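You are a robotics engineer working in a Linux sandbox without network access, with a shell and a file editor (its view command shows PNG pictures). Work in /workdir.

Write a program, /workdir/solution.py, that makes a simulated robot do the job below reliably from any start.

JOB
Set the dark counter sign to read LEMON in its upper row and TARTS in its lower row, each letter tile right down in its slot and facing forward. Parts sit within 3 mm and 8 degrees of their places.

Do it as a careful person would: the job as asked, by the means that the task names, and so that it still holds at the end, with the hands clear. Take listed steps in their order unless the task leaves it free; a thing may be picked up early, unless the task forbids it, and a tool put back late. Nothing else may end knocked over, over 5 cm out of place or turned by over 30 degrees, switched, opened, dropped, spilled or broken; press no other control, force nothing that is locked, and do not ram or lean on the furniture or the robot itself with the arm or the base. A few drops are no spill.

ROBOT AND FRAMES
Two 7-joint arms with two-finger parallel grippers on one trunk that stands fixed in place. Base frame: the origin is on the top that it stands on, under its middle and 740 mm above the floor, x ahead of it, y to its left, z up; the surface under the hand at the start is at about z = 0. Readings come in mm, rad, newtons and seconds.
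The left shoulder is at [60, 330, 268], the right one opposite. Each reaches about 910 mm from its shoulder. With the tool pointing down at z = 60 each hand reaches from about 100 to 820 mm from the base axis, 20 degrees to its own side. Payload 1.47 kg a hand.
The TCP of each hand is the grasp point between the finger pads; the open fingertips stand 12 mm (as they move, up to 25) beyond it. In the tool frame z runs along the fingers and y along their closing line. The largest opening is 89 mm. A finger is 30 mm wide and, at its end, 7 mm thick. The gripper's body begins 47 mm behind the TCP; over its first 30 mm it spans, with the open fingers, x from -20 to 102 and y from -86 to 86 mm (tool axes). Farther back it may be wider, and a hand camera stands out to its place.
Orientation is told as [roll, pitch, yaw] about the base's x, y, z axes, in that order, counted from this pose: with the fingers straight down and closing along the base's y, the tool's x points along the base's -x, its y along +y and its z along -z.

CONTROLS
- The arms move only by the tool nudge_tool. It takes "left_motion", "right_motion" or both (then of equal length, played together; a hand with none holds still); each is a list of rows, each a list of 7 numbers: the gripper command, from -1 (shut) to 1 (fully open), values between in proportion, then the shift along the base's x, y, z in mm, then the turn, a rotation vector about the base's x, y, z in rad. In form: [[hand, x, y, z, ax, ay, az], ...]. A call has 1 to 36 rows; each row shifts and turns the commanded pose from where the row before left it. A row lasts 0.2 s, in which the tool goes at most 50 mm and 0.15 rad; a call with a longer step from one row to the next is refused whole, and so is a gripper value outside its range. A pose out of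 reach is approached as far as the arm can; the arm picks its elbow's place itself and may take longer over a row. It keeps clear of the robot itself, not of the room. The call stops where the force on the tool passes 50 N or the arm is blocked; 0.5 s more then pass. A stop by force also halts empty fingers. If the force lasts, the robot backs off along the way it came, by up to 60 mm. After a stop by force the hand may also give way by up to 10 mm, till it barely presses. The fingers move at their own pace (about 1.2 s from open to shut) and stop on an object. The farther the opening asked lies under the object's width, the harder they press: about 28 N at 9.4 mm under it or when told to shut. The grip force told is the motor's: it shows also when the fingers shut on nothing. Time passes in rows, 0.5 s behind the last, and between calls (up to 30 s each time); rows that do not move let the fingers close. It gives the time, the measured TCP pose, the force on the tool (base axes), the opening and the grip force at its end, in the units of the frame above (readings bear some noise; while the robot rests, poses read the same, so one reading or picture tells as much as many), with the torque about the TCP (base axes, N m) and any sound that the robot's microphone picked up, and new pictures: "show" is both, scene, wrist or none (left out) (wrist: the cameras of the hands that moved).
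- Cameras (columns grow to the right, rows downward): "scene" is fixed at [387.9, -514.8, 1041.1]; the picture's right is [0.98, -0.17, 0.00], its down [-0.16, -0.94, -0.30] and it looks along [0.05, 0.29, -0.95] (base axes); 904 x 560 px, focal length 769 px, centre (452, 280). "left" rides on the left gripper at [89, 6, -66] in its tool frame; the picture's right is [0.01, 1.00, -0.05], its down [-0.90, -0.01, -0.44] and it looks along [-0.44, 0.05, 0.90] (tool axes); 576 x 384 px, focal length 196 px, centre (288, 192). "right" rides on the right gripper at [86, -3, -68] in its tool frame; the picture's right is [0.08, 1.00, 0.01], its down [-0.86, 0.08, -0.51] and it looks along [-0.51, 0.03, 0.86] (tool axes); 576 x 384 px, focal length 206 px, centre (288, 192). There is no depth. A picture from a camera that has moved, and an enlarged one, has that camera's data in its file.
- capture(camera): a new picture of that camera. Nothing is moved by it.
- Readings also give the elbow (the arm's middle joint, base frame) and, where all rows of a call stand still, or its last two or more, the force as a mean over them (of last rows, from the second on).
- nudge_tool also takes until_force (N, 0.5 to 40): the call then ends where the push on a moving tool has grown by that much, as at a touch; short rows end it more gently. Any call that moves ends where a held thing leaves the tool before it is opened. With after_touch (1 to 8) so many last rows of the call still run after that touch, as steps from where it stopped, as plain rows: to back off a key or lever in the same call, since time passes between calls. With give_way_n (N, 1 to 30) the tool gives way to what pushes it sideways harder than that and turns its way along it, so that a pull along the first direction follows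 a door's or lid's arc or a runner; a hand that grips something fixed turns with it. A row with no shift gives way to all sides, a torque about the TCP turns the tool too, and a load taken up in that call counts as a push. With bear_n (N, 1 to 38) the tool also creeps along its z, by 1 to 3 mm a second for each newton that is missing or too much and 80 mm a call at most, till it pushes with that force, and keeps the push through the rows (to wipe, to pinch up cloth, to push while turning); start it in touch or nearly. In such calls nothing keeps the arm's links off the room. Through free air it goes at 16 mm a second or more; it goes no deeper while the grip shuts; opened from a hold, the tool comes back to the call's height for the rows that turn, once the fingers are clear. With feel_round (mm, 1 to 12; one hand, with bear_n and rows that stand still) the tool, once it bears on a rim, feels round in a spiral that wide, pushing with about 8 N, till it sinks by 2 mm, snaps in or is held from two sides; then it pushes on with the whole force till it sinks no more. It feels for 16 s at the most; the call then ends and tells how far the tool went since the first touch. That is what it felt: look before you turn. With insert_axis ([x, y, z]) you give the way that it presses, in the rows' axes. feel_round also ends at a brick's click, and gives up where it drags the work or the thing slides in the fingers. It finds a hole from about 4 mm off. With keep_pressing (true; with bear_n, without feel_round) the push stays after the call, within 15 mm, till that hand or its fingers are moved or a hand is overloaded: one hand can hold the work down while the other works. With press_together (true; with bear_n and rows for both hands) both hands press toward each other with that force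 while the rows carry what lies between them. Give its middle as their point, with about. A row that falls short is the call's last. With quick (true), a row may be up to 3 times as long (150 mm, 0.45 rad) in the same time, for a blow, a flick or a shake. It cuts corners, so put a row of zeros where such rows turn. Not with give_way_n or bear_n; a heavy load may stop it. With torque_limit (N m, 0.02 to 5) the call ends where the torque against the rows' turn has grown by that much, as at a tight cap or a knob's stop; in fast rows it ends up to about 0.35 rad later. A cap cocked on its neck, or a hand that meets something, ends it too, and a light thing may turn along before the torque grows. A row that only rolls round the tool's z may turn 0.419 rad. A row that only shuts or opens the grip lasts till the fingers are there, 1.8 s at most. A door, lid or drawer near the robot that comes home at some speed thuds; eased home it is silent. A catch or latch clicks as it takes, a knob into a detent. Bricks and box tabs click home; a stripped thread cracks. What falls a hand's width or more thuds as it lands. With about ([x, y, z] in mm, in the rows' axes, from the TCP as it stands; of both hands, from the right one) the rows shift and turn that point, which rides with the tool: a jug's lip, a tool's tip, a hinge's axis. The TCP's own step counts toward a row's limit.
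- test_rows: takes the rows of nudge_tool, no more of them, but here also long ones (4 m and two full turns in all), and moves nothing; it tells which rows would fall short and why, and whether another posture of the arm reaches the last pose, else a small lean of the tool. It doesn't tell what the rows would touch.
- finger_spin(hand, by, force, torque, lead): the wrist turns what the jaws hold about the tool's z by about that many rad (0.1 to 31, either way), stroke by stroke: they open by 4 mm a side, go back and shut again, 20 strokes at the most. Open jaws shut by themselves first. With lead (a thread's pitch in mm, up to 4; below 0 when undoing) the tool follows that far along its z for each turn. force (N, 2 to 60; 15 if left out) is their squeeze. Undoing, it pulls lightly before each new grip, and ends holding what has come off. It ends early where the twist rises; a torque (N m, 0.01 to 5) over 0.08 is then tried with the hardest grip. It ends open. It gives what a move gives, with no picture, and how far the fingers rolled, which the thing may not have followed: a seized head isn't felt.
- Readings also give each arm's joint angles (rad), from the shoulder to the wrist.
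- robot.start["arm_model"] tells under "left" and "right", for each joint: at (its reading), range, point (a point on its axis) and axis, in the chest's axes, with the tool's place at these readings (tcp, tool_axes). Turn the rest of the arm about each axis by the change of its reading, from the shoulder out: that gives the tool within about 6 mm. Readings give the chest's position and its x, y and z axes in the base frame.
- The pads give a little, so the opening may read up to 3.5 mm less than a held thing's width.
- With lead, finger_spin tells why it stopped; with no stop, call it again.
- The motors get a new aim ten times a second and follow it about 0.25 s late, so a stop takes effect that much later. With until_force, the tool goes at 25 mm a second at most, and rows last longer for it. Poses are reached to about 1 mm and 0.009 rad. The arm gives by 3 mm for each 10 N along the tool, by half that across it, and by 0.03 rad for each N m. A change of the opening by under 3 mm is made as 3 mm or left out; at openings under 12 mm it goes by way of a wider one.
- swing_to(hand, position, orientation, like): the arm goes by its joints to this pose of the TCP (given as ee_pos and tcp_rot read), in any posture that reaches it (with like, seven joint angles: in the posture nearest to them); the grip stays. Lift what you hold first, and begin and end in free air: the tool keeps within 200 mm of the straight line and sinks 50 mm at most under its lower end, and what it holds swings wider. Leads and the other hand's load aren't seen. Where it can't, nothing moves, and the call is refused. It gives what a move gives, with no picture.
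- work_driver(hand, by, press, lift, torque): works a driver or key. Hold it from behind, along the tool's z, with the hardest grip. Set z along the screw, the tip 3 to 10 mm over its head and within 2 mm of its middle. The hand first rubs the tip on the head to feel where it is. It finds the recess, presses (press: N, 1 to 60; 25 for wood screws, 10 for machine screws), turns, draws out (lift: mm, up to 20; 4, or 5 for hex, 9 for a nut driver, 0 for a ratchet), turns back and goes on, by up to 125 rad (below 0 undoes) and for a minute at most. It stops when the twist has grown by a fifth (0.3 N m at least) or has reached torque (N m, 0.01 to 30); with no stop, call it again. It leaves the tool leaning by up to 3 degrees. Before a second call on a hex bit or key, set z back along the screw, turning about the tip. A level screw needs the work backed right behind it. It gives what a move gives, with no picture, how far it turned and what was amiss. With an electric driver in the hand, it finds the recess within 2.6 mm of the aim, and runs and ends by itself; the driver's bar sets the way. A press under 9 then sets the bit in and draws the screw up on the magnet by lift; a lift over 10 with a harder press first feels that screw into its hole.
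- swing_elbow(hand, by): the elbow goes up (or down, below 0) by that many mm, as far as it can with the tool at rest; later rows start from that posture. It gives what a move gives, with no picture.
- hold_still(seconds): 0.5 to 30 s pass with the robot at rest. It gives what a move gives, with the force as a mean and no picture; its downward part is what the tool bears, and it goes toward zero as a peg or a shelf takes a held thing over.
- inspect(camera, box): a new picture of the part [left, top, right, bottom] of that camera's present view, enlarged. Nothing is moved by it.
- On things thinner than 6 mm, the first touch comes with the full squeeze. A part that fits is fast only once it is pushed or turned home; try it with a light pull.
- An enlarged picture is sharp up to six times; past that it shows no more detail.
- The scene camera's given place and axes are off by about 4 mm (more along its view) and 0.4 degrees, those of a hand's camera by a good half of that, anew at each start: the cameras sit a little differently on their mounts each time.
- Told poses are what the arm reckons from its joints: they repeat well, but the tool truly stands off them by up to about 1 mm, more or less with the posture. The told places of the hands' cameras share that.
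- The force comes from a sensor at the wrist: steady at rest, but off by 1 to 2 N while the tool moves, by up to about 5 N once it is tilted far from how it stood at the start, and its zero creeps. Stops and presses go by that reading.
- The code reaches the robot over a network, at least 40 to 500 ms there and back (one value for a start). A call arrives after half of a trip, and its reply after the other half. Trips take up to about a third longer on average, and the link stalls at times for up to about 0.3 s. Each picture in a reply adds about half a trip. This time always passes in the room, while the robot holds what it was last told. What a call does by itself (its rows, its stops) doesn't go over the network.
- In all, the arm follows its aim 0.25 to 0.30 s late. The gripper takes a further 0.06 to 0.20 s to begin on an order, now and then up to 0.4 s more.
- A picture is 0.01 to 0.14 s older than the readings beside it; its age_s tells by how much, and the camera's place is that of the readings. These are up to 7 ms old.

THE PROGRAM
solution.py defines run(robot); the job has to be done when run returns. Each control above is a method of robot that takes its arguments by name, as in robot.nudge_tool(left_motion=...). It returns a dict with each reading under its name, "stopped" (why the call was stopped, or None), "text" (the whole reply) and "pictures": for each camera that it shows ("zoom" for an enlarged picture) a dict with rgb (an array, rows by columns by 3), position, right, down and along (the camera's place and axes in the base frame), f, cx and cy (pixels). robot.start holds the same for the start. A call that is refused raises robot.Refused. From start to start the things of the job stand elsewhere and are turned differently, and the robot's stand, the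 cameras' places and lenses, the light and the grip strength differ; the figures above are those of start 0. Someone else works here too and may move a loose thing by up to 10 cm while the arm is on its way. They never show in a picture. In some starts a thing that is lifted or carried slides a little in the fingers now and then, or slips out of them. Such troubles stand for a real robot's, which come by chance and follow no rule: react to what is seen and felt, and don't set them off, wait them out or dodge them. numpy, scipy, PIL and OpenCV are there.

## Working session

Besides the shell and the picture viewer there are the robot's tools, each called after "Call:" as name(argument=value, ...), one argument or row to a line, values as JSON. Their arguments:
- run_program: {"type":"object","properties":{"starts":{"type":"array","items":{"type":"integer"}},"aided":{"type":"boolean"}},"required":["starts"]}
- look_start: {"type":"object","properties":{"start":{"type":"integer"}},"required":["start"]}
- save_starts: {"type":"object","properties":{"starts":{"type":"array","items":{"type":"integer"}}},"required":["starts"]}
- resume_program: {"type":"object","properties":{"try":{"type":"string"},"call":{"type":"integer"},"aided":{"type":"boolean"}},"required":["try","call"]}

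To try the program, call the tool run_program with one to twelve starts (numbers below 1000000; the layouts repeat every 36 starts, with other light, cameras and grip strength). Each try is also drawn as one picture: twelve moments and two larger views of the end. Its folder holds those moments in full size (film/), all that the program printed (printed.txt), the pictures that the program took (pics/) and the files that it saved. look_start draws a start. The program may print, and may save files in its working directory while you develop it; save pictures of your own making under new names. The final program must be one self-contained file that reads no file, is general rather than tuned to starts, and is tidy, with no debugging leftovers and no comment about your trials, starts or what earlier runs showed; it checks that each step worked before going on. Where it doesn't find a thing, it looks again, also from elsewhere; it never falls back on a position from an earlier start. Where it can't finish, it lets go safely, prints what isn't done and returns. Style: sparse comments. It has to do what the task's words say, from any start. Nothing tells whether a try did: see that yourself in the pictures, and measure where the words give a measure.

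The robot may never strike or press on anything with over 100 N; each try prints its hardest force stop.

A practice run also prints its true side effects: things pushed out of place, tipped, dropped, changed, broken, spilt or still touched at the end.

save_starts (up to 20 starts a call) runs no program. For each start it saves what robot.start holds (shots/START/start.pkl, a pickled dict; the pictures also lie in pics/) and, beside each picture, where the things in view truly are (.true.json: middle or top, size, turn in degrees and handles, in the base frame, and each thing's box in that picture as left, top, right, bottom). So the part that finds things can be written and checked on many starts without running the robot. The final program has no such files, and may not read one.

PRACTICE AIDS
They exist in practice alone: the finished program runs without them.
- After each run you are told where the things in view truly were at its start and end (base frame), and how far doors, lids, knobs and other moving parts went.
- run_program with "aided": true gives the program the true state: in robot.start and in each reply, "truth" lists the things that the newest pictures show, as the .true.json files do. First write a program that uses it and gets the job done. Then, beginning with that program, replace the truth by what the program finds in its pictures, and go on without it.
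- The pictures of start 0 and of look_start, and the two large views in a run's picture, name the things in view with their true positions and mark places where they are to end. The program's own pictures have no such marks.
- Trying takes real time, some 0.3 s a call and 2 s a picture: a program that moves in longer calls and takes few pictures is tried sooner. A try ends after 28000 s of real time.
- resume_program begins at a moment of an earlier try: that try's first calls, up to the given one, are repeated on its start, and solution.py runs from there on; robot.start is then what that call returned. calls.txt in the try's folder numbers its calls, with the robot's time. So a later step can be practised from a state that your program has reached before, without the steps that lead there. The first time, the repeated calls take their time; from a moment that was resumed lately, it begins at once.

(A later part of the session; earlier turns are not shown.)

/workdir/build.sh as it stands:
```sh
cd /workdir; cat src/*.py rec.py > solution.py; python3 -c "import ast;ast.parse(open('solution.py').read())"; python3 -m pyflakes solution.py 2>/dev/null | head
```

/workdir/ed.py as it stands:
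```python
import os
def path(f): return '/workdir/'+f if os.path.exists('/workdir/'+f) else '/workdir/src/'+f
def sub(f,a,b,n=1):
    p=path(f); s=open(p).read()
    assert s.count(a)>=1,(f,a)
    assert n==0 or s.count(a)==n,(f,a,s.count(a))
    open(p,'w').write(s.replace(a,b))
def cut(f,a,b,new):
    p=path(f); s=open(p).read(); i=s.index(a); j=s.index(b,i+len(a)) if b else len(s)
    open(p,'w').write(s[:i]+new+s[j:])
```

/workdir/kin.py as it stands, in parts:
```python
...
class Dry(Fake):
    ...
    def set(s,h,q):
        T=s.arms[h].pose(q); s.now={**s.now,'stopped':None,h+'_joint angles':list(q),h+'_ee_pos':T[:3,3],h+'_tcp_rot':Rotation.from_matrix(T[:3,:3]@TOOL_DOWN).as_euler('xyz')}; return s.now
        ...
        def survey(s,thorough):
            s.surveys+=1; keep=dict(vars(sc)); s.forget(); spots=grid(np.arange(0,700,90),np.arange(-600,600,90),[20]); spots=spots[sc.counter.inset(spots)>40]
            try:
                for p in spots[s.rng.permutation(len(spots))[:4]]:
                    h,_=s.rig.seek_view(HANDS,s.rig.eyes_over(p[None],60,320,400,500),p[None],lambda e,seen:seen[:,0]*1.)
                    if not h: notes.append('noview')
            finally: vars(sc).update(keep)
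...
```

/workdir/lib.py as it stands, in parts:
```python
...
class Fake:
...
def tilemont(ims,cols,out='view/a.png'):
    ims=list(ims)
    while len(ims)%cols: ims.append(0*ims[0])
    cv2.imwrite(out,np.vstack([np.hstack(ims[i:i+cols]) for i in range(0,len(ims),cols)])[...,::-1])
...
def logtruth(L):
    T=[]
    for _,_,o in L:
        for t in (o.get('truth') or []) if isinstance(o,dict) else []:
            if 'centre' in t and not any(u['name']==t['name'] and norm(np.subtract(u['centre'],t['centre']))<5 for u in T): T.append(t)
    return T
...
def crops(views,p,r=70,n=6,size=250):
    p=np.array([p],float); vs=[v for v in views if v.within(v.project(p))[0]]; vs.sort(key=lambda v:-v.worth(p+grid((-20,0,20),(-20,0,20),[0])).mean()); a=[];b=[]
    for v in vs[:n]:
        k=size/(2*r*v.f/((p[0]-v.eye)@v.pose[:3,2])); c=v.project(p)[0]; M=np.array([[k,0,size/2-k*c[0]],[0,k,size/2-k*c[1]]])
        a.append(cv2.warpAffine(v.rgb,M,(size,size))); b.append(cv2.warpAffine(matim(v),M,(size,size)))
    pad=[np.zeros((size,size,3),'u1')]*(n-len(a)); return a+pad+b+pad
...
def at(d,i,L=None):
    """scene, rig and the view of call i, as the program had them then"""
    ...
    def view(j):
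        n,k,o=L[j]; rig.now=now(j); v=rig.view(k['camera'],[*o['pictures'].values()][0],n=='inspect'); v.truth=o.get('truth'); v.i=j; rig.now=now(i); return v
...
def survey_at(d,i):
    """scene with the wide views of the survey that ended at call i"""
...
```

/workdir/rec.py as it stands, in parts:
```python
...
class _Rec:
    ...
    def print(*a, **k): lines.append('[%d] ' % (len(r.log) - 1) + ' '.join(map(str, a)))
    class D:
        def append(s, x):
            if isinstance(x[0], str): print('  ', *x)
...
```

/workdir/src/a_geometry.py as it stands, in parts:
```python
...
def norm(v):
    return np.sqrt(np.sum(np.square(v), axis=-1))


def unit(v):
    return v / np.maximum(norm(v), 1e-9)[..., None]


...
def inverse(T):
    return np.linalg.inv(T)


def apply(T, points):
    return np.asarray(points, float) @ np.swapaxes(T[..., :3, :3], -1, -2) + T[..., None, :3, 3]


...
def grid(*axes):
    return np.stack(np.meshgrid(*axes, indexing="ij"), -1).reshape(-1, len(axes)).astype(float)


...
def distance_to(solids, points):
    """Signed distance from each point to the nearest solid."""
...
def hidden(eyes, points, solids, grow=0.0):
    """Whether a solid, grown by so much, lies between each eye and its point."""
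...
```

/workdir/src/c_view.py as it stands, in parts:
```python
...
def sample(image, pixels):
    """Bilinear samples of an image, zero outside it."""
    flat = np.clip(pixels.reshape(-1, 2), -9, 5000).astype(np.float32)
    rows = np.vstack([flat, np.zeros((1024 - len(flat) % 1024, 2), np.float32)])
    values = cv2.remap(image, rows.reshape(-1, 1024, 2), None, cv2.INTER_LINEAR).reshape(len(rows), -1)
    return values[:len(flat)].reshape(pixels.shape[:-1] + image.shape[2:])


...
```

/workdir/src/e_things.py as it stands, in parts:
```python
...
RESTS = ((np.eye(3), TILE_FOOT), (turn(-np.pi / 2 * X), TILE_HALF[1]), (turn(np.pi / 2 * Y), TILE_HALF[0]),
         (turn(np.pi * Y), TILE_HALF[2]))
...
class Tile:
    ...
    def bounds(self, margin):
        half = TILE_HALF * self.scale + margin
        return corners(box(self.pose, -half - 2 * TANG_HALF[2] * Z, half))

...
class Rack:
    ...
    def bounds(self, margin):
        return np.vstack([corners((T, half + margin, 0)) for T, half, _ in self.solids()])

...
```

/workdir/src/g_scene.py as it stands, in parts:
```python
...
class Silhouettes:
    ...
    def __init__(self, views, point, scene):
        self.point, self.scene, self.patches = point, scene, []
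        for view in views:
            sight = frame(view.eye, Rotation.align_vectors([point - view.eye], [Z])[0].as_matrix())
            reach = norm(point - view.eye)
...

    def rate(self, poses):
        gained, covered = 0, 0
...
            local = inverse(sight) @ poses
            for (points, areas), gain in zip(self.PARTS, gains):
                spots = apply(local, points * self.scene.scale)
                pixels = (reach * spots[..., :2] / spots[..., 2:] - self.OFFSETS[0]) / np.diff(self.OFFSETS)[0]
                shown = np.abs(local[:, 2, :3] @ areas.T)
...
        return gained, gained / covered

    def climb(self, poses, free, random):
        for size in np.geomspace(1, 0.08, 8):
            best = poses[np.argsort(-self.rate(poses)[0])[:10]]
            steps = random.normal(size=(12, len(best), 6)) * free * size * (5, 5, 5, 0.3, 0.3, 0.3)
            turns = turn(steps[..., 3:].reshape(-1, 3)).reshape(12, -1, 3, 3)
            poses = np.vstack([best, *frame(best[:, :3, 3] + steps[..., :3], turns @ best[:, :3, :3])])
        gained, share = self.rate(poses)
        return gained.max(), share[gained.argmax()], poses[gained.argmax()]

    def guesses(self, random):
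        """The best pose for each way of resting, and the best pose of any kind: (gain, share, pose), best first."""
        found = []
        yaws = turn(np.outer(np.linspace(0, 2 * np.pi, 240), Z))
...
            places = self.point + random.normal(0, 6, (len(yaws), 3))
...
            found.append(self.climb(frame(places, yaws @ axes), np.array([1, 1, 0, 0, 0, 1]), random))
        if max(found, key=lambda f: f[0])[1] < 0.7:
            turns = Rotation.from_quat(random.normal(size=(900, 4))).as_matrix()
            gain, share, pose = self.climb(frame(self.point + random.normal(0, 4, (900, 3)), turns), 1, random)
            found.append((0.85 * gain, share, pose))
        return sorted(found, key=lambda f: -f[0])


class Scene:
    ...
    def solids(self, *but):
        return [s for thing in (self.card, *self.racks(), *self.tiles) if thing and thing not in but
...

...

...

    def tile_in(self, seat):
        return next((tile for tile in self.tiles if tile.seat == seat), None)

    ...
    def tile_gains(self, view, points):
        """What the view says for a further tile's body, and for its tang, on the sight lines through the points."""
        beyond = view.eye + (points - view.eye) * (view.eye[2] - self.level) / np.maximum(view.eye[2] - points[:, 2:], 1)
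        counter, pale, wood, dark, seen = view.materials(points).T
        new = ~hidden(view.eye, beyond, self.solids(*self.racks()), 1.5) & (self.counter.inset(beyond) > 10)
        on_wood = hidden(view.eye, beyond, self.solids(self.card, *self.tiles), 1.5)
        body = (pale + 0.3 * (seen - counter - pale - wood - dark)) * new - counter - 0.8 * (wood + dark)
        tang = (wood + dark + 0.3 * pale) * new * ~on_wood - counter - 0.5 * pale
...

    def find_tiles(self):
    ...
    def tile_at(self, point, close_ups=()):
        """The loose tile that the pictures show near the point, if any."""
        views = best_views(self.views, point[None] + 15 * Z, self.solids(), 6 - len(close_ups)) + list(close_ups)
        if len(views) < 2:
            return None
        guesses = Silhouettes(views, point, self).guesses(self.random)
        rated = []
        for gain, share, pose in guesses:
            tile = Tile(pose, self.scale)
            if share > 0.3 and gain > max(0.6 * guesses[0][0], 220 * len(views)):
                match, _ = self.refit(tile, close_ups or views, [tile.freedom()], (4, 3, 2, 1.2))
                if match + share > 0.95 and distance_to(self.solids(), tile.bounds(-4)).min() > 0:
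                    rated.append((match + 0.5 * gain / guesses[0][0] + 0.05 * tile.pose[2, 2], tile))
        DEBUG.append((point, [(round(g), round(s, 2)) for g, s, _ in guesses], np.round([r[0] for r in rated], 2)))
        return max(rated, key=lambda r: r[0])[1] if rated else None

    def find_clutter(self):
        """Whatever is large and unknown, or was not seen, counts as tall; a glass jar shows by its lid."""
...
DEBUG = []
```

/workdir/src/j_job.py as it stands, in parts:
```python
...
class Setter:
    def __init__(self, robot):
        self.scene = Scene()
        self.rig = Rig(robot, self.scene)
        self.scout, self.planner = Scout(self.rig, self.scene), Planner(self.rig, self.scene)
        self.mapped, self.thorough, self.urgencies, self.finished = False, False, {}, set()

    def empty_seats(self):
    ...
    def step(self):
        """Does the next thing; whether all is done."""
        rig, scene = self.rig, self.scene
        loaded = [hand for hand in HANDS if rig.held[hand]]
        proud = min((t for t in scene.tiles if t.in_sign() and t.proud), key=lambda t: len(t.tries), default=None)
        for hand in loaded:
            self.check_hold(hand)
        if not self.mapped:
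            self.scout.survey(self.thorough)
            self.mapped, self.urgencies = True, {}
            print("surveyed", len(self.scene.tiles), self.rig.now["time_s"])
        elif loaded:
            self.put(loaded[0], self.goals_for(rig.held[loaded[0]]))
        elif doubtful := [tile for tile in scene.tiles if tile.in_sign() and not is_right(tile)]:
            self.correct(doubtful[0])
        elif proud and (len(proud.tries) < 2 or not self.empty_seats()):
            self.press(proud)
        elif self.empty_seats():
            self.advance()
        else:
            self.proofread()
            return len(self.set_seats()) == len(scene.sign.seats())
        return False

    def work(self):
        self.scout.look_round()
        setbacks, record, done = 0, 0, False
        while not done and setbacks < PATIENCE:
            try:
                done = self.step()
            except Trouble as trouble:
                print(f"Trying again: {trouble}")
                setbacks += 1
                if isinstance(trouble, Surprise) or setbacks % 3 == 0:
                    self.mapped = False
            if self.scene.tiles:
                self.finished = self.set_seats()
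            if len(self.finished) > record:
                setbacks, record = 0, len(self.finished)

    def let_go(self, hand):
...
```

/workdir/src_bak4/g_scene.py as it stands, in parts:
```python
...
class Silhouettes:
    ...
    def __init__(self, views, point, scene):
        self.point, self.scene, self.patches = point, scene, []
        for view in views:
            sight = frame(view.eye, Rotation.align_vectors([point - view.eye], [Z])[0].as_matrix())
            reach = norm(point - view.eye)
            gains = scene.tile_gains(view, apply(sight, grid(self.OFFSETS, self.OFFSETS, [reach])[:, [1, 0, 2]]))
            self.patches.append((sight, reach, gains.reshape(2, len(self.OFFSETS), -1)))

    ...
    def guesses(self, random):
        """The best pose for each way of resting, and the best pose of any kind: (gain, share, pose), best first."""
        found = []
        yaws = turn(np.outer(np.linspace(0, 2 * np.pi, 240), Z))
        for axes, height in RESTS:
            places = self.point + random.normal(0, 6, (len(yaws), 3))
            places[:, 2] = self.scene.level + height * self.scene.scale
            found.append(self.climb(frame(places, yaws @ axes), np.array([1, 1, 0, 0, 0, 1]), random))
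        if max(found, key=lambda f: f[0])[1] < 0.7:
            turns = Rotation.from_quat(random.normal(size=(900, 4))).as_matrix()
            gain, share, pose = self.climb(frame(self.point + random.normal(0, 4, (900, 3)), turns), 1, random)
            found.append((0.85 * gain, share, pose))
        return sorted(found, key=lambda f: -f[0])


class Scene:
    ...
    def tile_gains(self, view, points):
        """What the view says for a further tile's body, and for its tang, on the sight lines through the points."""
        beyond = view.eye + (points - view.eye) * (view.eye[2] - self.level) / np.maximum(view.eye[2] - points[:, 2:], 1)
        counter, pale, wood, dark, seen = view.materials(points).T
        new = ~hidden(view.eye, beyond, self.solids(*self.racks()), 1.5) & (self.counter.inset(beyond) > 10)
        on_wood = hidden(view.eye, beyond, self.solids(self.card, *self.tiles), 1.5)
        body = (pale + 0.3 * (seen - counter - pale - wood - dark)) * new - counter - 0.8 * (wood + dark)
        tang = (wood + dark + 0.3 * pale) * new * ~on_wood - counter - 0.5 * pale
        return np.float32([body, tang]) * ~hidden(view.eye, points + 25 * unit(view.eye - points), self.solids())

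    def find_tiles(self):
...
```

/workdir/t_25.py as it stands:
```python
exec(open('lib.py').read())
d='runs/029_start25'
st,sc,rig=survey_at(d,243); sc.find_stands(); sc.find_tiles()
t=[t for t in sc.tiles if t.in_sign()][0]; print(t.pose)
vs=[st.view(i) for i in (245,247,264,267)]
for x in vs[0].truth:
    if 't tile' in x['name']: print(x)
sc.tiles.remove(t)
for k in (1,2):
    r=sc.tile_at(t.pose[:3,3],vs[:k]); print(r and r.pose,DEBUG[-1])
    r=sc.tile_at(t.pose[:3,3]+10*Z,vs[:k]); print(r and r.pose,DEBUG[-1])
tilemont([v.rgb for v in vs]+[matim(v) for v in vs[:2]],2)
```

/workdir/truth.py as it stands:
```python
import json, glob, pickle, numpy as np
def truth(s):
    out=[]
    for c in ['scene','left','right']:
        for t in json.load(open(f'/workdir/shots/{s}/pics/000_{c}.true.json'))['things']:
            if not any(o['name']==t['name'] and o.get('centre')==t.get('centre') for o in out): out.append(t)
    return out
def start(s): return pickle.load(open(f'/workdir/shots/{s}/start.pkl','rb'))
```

```bash
cd /workdir && export OMP_NUM_THREADS=1 OPENBLAS_NUM_THREADS=1 && cat > e1.py <<'E'
from ed import *
cut('src/g_scene.py','''            gains = scene.tile_gains(view, apply(sight''','''    def climb''','''            spots = grid(self.OFFSETS, self.OFFSETS, [reach])[:, [1, 0, 2]]
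            depth = reach - 36 + sum(8 * ~hidden(view.eye, apply(sight, spots * (1 + beyond / reach)), scene.solids())
                                     for beyond in range(-36, 50, 8))
            layers = np.float32([*scene.tile_gains(view, apply(sight, spots)), depth])
            self.patches.append((sight, reach, layers.reshape(3, len(self.OFFSETS), -1)))

    def rate(self, poses):
        gained, covered = 0, 0
        for sight, reach, (*gains, depth) in self.patches:
            local = inverse(sight) @ poses
            for (points, areas), gain in zip(self.PARTS, gains):
                spots = apply(local, points * self.scene.scale)
                pixels = (reach * spots[..., :2] / spots[..., 2:] - self.OFFSETS[0]) / np.diff(self.OFFSETS)[0]
                shown = np.abs(local[:, 2, :3] @ areas.T)
                said = sample(gain, pixels) * (spots[..., 2] < sample(depth, pixels))
                gained += np.sum(shown * said, 1)
                covered += np.sum(shown * (0.2 + 0.8 * (said != 0)), 1)
        return gained, gained / covered

''')
sub('src/g_scene.py','''        for axes, height in RESTS:
            places = self.point + random.normal(0, 6, (len(yaws), 3))
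            places[:, 2] = self.scene.level + height * self.scene.scale
''','''        for (axes, height), ground in itertools.product(RESTS, {self.scene.level, self.scene.ground(self.point)}):
            places = self.point + random.normal(0, 6, (len(yaws), 3))
            places[:, 2] = ground + height * self.scene.scale
''')
sub('src/g_scene.py','''        return np.float32([body, tang]) * ~hidden(view.eye, points + 25 * unit(view.eye - points), self.solids())
''','''        return body, tang
''')
sub('src/g_scene.py','''    def tile_in(self, seat):''','''    def ground(self, point):
        """The height of the counter, or of a rack's step, under the point."""
        column = grid(*point[:2, None], self.level + np.arange(0, 70, 0.25))
        return column[distance_to(self.solids(self.card, *self.tiles), column) < 0, 2].max(initial=self.level)

    def tile_in(self, seat):''')
E
PYTHONPATH=. python3 e1.py; python3 t_25.py | tail -22
cat > t_tiles.py <<'E'
exec(open('lib.py').read())
import sys,re
def cmp(poses,T,scale):
    C=np.array([P[:3,3]-6*scale*P[:3,2] for P in poses]); TT=np.array([t['centre'] for t in T]); D=norm(C[:,None]-TT)
    return 'n%d'%len(C),'missed',[(TT[j].tolist(),T[j]['tilt'],round(D[:,j].min())) for j in np.flatnonzero(D.min(0)>4)],'extra',[C[j].round().tolist() for j in np.flatnonzero(D.min(1)>25)]
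for d in sys.argv[1:]:
    for i in [int(m) for m in re.findall(r'\[(\d+)\] surveyed',open(d+'/out.txt').read())]:
        _,s0,_,_=at(d,i+1); st,sc,rig=survey_at(d,i); sc.sign,sc.blocks,sc.card=s0.sign,s0.blocks,s0.card
        T=logtruth([st.L[v.i] for v in sc.views if hasattr(v,'i')]); T=[t for t in T if 'tile' in t['name'] and t['centre'][2]<110]
        sc.find_tiles(); a,b=cmp([t.pose for t in s0.tiles],T,sc.scale),cmp([t.pose for t in sc.tiles],T,sc.scale)
        print(d[5:],i,len(T),'OLD',*a,'NEW',*(b if a!=b else '='),flush=True)
E
(python3 t_tiles.py runs/029* runs/027* > /tmp/a.txt 2>&1 &  python3 t_tiles.py runs/028* runs/023* runs/022_start21 > /tmp/b.txt 2>&1; wait); cat /tmp/a.txt /tmp/b.txt
```

```text
[[ -0.23  -0.97   0.   400.  ]
 [  0.97  -0.23   0.   -63.93]
 [  0.     0.     1.    41.95]
 [  0.     0.     0.     1.  ]]
{'name': 'letter t tile', 'centre': [751.0, -92.0, 25.0], 'size': [34.0, 13.0, 52.0], 'yaw': -89.0, 'tilt': 0, 'foot_top_z': [-1.0, 51.0]}
{'name': 'letter t tile', 'centre': [397.0, -65.0, 28.0], 'size': [34.0, 13.0, 52.0], 'yaw': 105.0, 'tilt': 90, 'foot_top_z': [21.0, 34.0]}
None (array([400.  , -63.93,  41.95]), [(0, np.float64(0.0)), (0, np.float64(-0.0)), (-12, np.float64(-0.01)), (-277, np.float64(-0.13)), (-289, np.float64(-0.11)), (-427, np.float64(-0.19)), (-586, np.float64(-0.26)), (-1015, np.float64(-0.34)), (-1160, np.float64(-0.36))], array([], dtype=float64))
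None (array([400.  , -63.93,  51.95]), [(4, np.float64(0.0)), (-11, np.float64(-0.01)), (-28, np.float64(-0.02)), (-266, np.float64(-0.11)), (-293, np.float64(-0.14)), (-444, np.float64(-0.2)), (-588, np.float64(-0.25)), (-1025, np.float64(-0.35)), (-1166, np.float64(-0.36))], array([], dtype=float64))
None (array([400.  , -63.93,  41.95]), [(0, np.float64(0.0)), (0, np.float64(0.0)), (-13, np.float64(-0.01)), (-310, np.float64(-0.1)), (-327, np.float64(-0.13)), (-456, np.float64(-0.18)), (-731, np.float64(-0.28)), (-1294, np.float64(-0.4)), (-1593, np.float64(-0.42))], array([], dtype=float64))
None (array([400.  , -63.93,  51.95]), [(3, np.float64(0.0)), (-5, np.float64(-0.0)), (-13, np.float64(-0.01)), (-283, np.float64(-0.1)), (-349, np.float64(-0.13)), (-481, np.float64(-0.18)), (-730, np.float64(-0.27)), (-1339, np.float64(-0.39)), (-1613, np.float64(-0.42))], array([], dtype=float64))
029_start25 109 14 OLD n14 missed [] extra [] NEW =
029_start25 191 14 OLD n14 missed [] extra [] NEW =
029_start25 243 14 OLD n14 missed [([397.0, -65.0, 28.0], 90, 9)] extra [] NEW n15 missed [] extra []
Traceback (most recent call last):
  File "/workdir/t_tiles.py", line 10, in <module>
    sc.find_tiles(); a,b=cmp([t.pose for t in s0.tiles],T,sc.scale),cmp([t.pose for t in sc.tiles],T,sc.scale)
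                         ~~~^^^^^^^^^^^^^^^^^^^^^^^^^^^^^^^^^^^^^^^
  File "/workdir/t_tiles.py", line 4, in cmp
    C=np.array([P[:3,3]-6*scale*P[:3,2] for P in poses]); TT=np.array([t['centre'] for t in T]); D=norm(C[:,None]-TT)
                                                                                                        ~~~~~~~~~^~~
ValueError: operands could not be broadcast together with shapes (0,1) (13,3) 
028_start15 106 14 OLD n14 missed [] extra [] NEW =
028_start15 326 13 OLD n13 missed [] extra [] NEW =
028_start16 103 14 OLD n13 missed [([142.0, -10.0, 35.0], 0, 61), ([174.0, 90.0, 65.0], 0, 8)] extra [] NEW n13 missed [([164.0, 135.0, 65.0], 0, 10), ([184.0, 46.0, 65.0], 0, 24), ([142.0, -10.0, 35.0], 0, 20), ([122.0, 79.0, 35.0], 0, 16), ([174.0, 90.0, 65.0], 0, 22)] extra []
028_start16 204 13 OLD n13 missed [] extra [] NEW =
028_start16 283 13 OLD n13 missed [] extra [] NEW =
028_start16 347 13 OLD n10 missed [([164.0, 135.0, 65.0], 0, 19), ([184.0, 46.0, 65.0], 0, 19), ([142.0, -10.0, 35.0], 0, 66), ([122.0, 79.0, 35.0], 0, 10), ([194.0, 1.0, 65.0], 0, 27), ([174.0, 90.0, 65.0], 0, 19), ([377.0, -386.0, 65.0], 0, 45)] extra [] NEW n11 missed [([164.0, 135.0, 65.0], 0, 19), ([184.0, 46.0, 65.0], 0, 19), ([142.0, -10.0, 35.0], 0, 66), ([122.0, 79.0, 35.0], 0, 14), ([194.0, 1.0, 65.0], 0, 27), ([174.0, 90.0, 65.0], 0, 19)] extra []
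028_start16 415 13 OLD n12 missed [([377.0, -386.0, 65.0], 0, 45)] extra [] NEW n13 missed [] extra []
028_start19 93 14 OLD n14 missed [] extra [] NEW =
028_start22 71 14 OLD n14 missed [] extra [] NEW =
028_start23 64 14 OLD n14 missed [] extra [] NEW =
028_start24 93 14 OLD n14 missed [] extra [] NEW =
028_start24 217 14 OLD n14 missed [] extra [] NEW =
023_start17 72 14 OLD n16 missed [] extra [[406.0, -731.0, 27.0], [487.0, -738.0, 1.0]] NEW n17 missed [] extra [[486.0, -739.0, 1.0], [399.0, -728.0, 21.0], [466.0, -721.0, 43.0]]
023_start17 188 14 OLD n14 missed [] extra [] NEW =
023_start18 60 14 OLD n14 missed [] extra [] NEW =
023_start18 164 14 OLD n14 missed [] extra [] NEW =
Traceback (most recent call last):
  File "/workdir/t_tiles.py", line 7, in <module>
    for i in [int(m) for m in re.findall(r'\[(\d+)\] surveyed',open(d+'/out.txt').read())]:
                                                               ~~~~^^^^^^^^^^^^^^
FileNotFoundError: [Errno 2] No such file or directory: 'runs/023_start20/out.txt'
```

```bash
cd /workdir && export OMP_NUM_THREADS=1 OPENBLAS_NUM_THREADS=1 && sed -i 's/^sc.tiles.remove(t)/sc.tiles=[u for u in sc.tiles if norm((u.pose-t.pose)[:3,3])>30]/' t_25.py && python3 t_25.py | tail -16 | cut -c1-250; sed -i 's/_,s0,_,_=at(d,i+1);/_,s0,_,_=at(d,i+1)\n        if not s0.tiles: continue\n       /' t_tiles.py
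(python3 t_tiles.py runs/029* > /tmp/a.txt 2>&1 &  python3 t_tiles.py runs/027* runs/023_start9 runs/022_start21 > /tmp/b.txt 2>&1; wait); cat /tmp/a.txt /tmp/b.txt
```

```text
[[ -0.26  -0.    -0.96 391.67]
 [  0.96  -0.    -0.26 -66.71]
 [  0.    -1.     0.    27.4 ]
 [  0.     0.     0.     1.  ]] (array([400.  , -63.93,  41.95]), [(3343, np.float64(0.55)), (2973, np.float64(0.58)), (2424, np.float64(0.56)), (2187, np.float64(0.38)), (1887, np.float64(0.32)), (1600, np.float64(0.35)), (1537, np.float64(0.48)), (
[[ -0.26  -0.    -0.96 391.67]
 [  0.96  -0.    -0.26 -66.71]
 [  0.    -1.     0.    27.4 ]
 [  0.     0.     0.     1.  ]] (array([400.  , -63.93,  51.95]), [(3300, np.float64(0.55)), (2855, np.float64(0.54)), (2444, np.float64(0.56)), (2172, np.float64(0.37)), (1930, np.float64(0.32)), (1598, np.float64(0.35)), (1552, np.float64(0.48)), (
[[ -0.26  -0.    -0.96 391.39]
 [  0.96  -0.    -0.26 -66.74]
 [  0.    -1.     0.    27.4 ]
 [  0.     0.     0.     1.  ]] (array([400.  , -63.93,  41.95]), [(4282, np.float64(0.56)), (3685, np.float64(0.56)), (3147, np.float64(0.58)), (2657, np.float64(0.37)), (2291, np.float64(0.31)), (1890, np.float64(0.34)), (1845, np.float64(0.46)), (
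[[ -0.26  -0.    -0.96 391.39]
 [  0.96  -0.    -0.26 -66.74]
 [  0.    -1.     0.    27.4 ]
 [  0.     0.     0.     1.  ]] (array([400.  , -63.93,  51.95]), [(4233, np.float64(0.56)), (3337, np.float64(0.55)), (3202, np.float64(0.58)), (2719, np.float64(0.38)), (2362, np.float64(0.31)), (1905, np.float64(0.33)), (1869, np.float64(0.46)), (
029_start25 109 14 OLD n14 missed [] extra [] NEW =
029_start25 191 14 OLD n14 missed [] extra [] NEW =
029_start25 243 14 OLD n14 missed [([397.0, -65.0, 28.0], 90, 9)] extra [] NEW n15 missed [] extra []
029_start25 399 14 OLD n14 missed [([397.0, -65.0, 28.0], 90, 9)] extra [] NEW =
029_start26 76 14 OLD n16 missed [] extra [[658.0, 615.0, 26.0], [686.0, 632.0, 26.0]] NEW n16 missed [] extra [[620.0, 601.0, 85.0], [676.0, 641.0, 16.0]]
029_start26 233 14 OLD n14 missed [([279.0, 103.0, 40.0], 90, 12)] extra [] NEW =
029_start26 464 14 OLD n14 missed [] extra [] NEW =
029_start27 98 14 OLD n14 missed [] extra [] NEW =
029_start28 85 14 OLD n14 missed [] extra [] NEW =
029_start30 83 14 OLD n14 missed [] extra [] NEW =
029_start31 76 14 OLD n14 missed [] extra [] NEW =
029_start31 385 14 OLD n14 missed [] extra [] NEW =
029_start31 453 14 OLD n14 missed [] extra [] NEW =
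027_start11 72 14 OLD n14 missed [] extra [] NEW =
027_start12 63 14 OLD n14 missed [] extra [] NEW =
027_start13 60 14 OLD n14 missed [] extra [] NEW =
027_start14 66 14 OLD n14 missed [] extra [] NEW =
027_start20 76 14 OLD n14 missed [] extra [] NEW =
027_start7 159 14 OLD n14 missed [] extra [] NEW =
023_start9 66 14 OLD n14 missed [] extra [] NEW =
022_start21 98 14 OLD n14 missed [] extra [] NEW =
```

```bash
cd /workdir && export OMP_NUM_THREADS=1 OPENBLAS_NUM_THREADS=1 && cat > t_jar.py <<'E'
exec(open('lib.py').read())
ims=[]
for d,i,p in (('runs/029_start26',76,(629,599,70)),('runs/023_start17',72,(450,-730,70))):
    _,s0,_,_=at(d,i+1); st,sc,rig=survey_at(d,i); sc.sign,sc.blocks,sc.card=s0.sign,s0.blocks,s0.card
    print([(t['name'],t['centre'],t['size']) for t in logtruth(st.L[:i]) if 'letter' not in t['name'] and 'sign' not in t['name']])
    print('old',[(c[0][:2,3].round(),round(c[2])) for c in s0.clutter])
    DEBUG.clear(); sc.find_tiles(); sc.find_clutter()
    for x in DEBUG: print(x[0].round(),[(a,float(b)) for a,b in x[1][:2]],x[2])
    print('new',[(c[0][:2,3].round(),round(c[2])) for c in sc.clutter])
    ims+=crops(sc.views,p,r=150,n=6,size=250)
tilemont(ims,6)
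E
python3 t_jar.py
```

```text
[('lid', [629.0, 599.0, 165.0], [99.0, 99.0, 25.0]), ('glass storage jar', [629.0, 599.0, 81.0], [99.0, 99.0, 162.0]), ('soya drink carton', [449.0, -712.0, 101.0], [90.0, 61.0, 203.0])]
old [(array([616., 587.]), 65)]
[ 77. -52.  40.] [(2929, 0.66), (2594, 0.68)] [1.31 1.33]
[  65. -204.   34.] [(2156, 0.72), (1642, 0.56)] [1.35 0.8 ]
[91. 34. 40.] [(5615, 0.72), (4456, 0.57)] [1.42 0.96]
[186. 355.  40.] [(4388, 0.72), (3017, 0.51)] [1.46 0.75]
[  11. -240.  106.] [(0, 0.0), (0, 0.0)] []
[623. 606.  94.] [(1271, 0.36), (489, 0.28)] [1.17]
[149. 406. 106.] [(7, 0.01), (0, 0.0)] []
[  68. -209.   64.] [(-32, -0.04), (-244, -0.33)] []
[ 130. -486.   28.] [(-607, -0.34), (-903, -0.43)] []
[675. 606.  22.] [(1573, 0.34), (1320, 0.34)] [1.13]
[ 63. -38. 106.] [(5, 0.0), (2, 0.0)] []
new [(array([633., 593.]), 67)]
[('lid', [609.0, 93.0, 156.0], [97.0, 97.0, 25.0]), ('glass storage jar', [609.0, 93.0, 74.0], [97.0, 97.0, 159.0])]
old [(array([ 465., -812.]), 65), (array([617.,  71.]), 65)]
[ 484. -743.   11.] [(2533, 0.71), (2505, 0.69)] [0.81 0.83]
[ 406. -730.   35.] [(4143, 0.67), (4126, 0.64)] [0.88 0.94 0.94 0.89]
[  53. -429.   29.] [(4734, 0.65), (4093, 0.66)] [1.37 1.37]
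[ 458. -754.   95.] [(2262, 0.59), (800, 0.37)] []
[ 411. -718.   71.] [(1701, 0.42), (563, 0.28)] []
[185. 153.  11.] [(10376, 0.84), (5848, 0.74)] [1.36]
[ 503. -725.   53.] [(806, 0.34), (624, 0.24)] []
[ 433. -734.   17.] [(156, 0.17), (141, 0.19)] []
[ 467. -724.   47.] [(658, 0.42), (655, 0.39)] []
[ 433. -734.   95.] [(2259, 0.6), (568, 0.31)] []
[ 501. -717.   89.] [(764, 0.36), (754, 0.38)] []
[  67. -670.   35.] [(3358, 0.65), (2809, 0.63)] [1.49 1.38 0.95]
[ 427. -749.   53.] [(1667, 0.48), (775, 0.27)] []
[  77. -534.   29.] [(5245, 0.69), (4417, 0.67)] [1.46 1.14]
[ 202. -186.   35.] [(4060, 0.63), (3572, 0.64)] [1.49 1.43 0.81]
[ 514. -711.   17.] [(921, 0.38), (903, 0.36)] []
[  89. -407.   41.] [(0, 0.0), (0, 0.0)] []
[ 485. -763.   83.] [(1837, 0.45), (561, 0.25)] []
[ 406. -701.   95.] [(1416, 0.44), (41, 0.03)] []
[ 463. -751.   35.] [(616, 0.39), (560, 0.29)] [0.89]
[ 450. -729.   71.] [(1055, 0.47), (441, 0.31)] []
[ 492. -719.   29.] [(208, 0.22), (163, 0.15)] []
new [(array([617.,  71.]), 65)]
```

View /workdir/view/a.png

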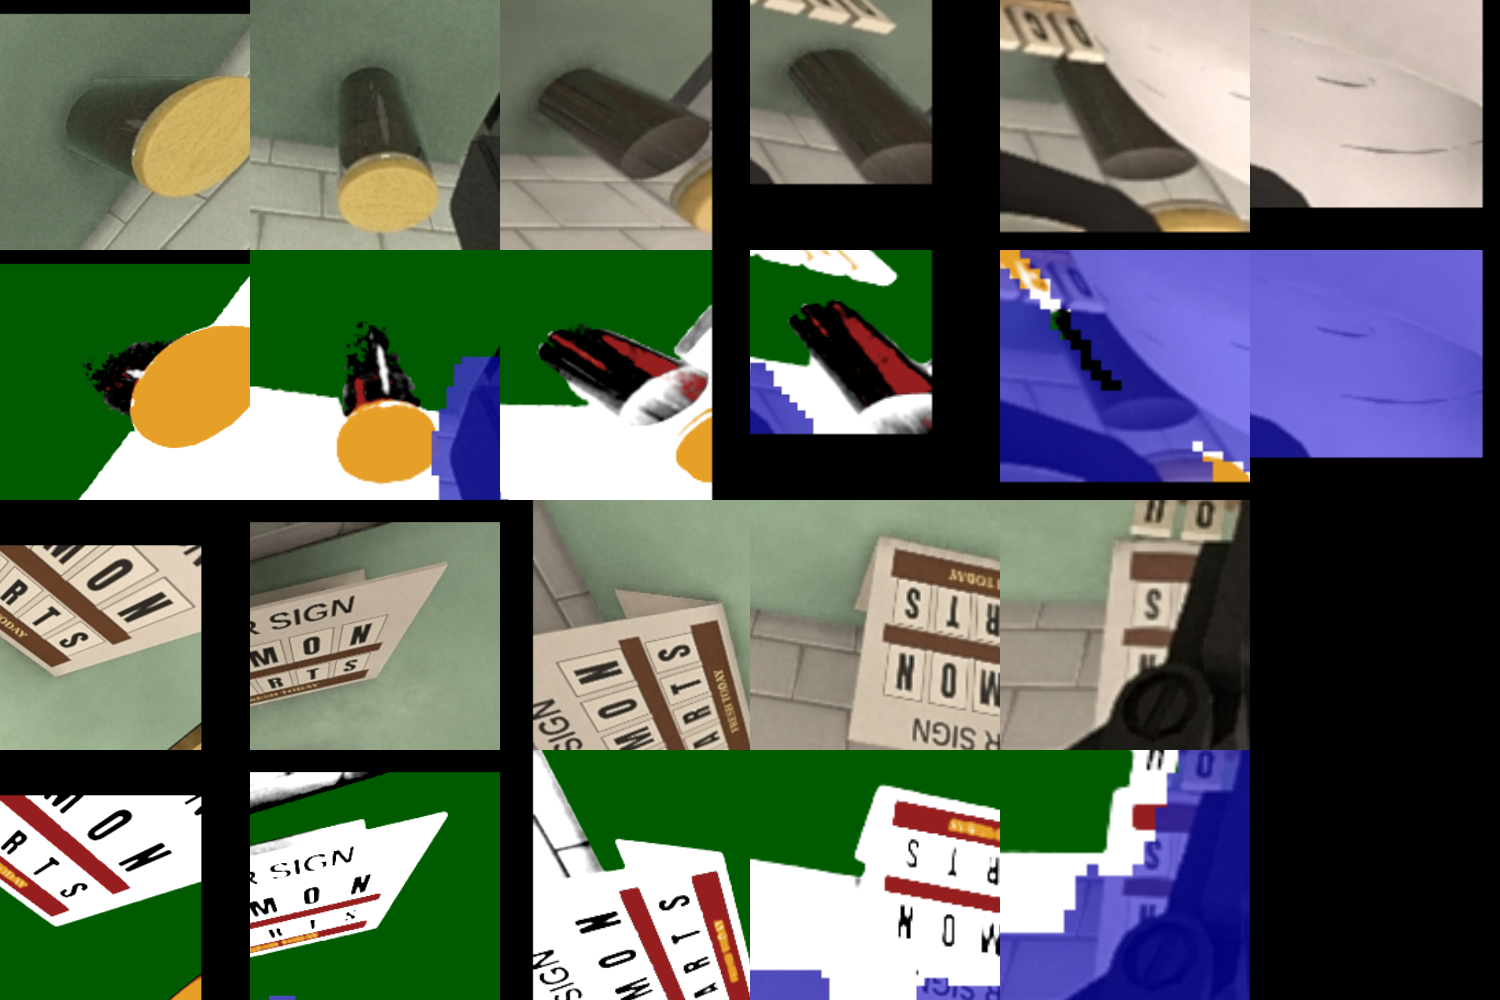

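```bash
cd /workdir && export OMP_NUM_THREADS=1 OPENBLAS_NUM_THREADS=1 && cat > e1.py <<'E'
from ed import *
sub('src/g_scene.py','if share > 0.3 and gain','if share > 0.38 and gain')
sub('src/g_scene.py','''                if match + share > 0.95 and distance_to(self.solids(), tile.bounds(-4)).min() > 0:
''','''                gap = min(distance_to(self.solids(), tile.bounds(-4)).min(), tile.bounds(-6)[:, 2].min() - self.level)
                if match + share > 0.95 and 0 < gap < 25:
''')
sub('src/j_job.py','''        self.mapped, self.thorough, self.urgencies, self.finished = False, False, {}, set()
''','''        self.mapped, self.thorough, self.misgivings = False, False, 0
        self.urgencies, self.finished = {}, set()
''')
sub('src/j_job.py','''        if not self.mapped:
            self.scout.survey(self.thorough)
            self.mapped, self.urgencies = True, {}
''','''        self.mapped = self.mapped and self.misgivings < (5 if loaded else 3)
        if not self.mapped:
            self.scout.survey(self.thorough)
            self.mapped, self.misgivings, self.urgencies = True, 0, {}
''')
sub('src/j_job.py','''                setbacks += 1
                if isinstance(trouble, Surprise) or setbacks % 3 == 0:
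                    self.mapped = False
''','''                setbacks += 1
                self.misgivings += 1
                self.mapped = self.mapped and not isinstance(trouble, Surprise)
''')
sub('src/j_job.py','''                setbacks, record = 0, len(self.finished)
''','''                setbacks, self.misgivings, record = 0, 0, len(self.finished)
''')
E
PYTHONPATH=. python3 e1.py; sh build.sh; python3 t_tiles.py runs/029_start26 runs/029_start31; timeout 400 python3 kin.py 0 | tail -5
```

```text
029_start26 76 14 OLD n16 missed [] extra [[658.0, 615.0, 26.0], [686.0, 632.0, 26.0]] NEW n14 missed [] extra []
029_start26 233 14 OLD n14 missed [([279.0, 103.0, 40.0], 90, 12)] extra [] NEW =
029_start26 464 14 OLD n14 missed [] extra [] NEW =
029_start31 76 14 OLD n14 missed [] extra [] NEW =
029_start31 385 14 OLD n14 missed [] extra [] NEW =
029_start31 453 14 OLD n14 missed [] extra [] NEW =
0 OK 60 sw 22s Er2.7 Sr0.7 Tr0.4 Rl0.8 Ar0.6 Tr0.5 Ol0.4 Nl0.4 Ll0.4 Mr0.6
```

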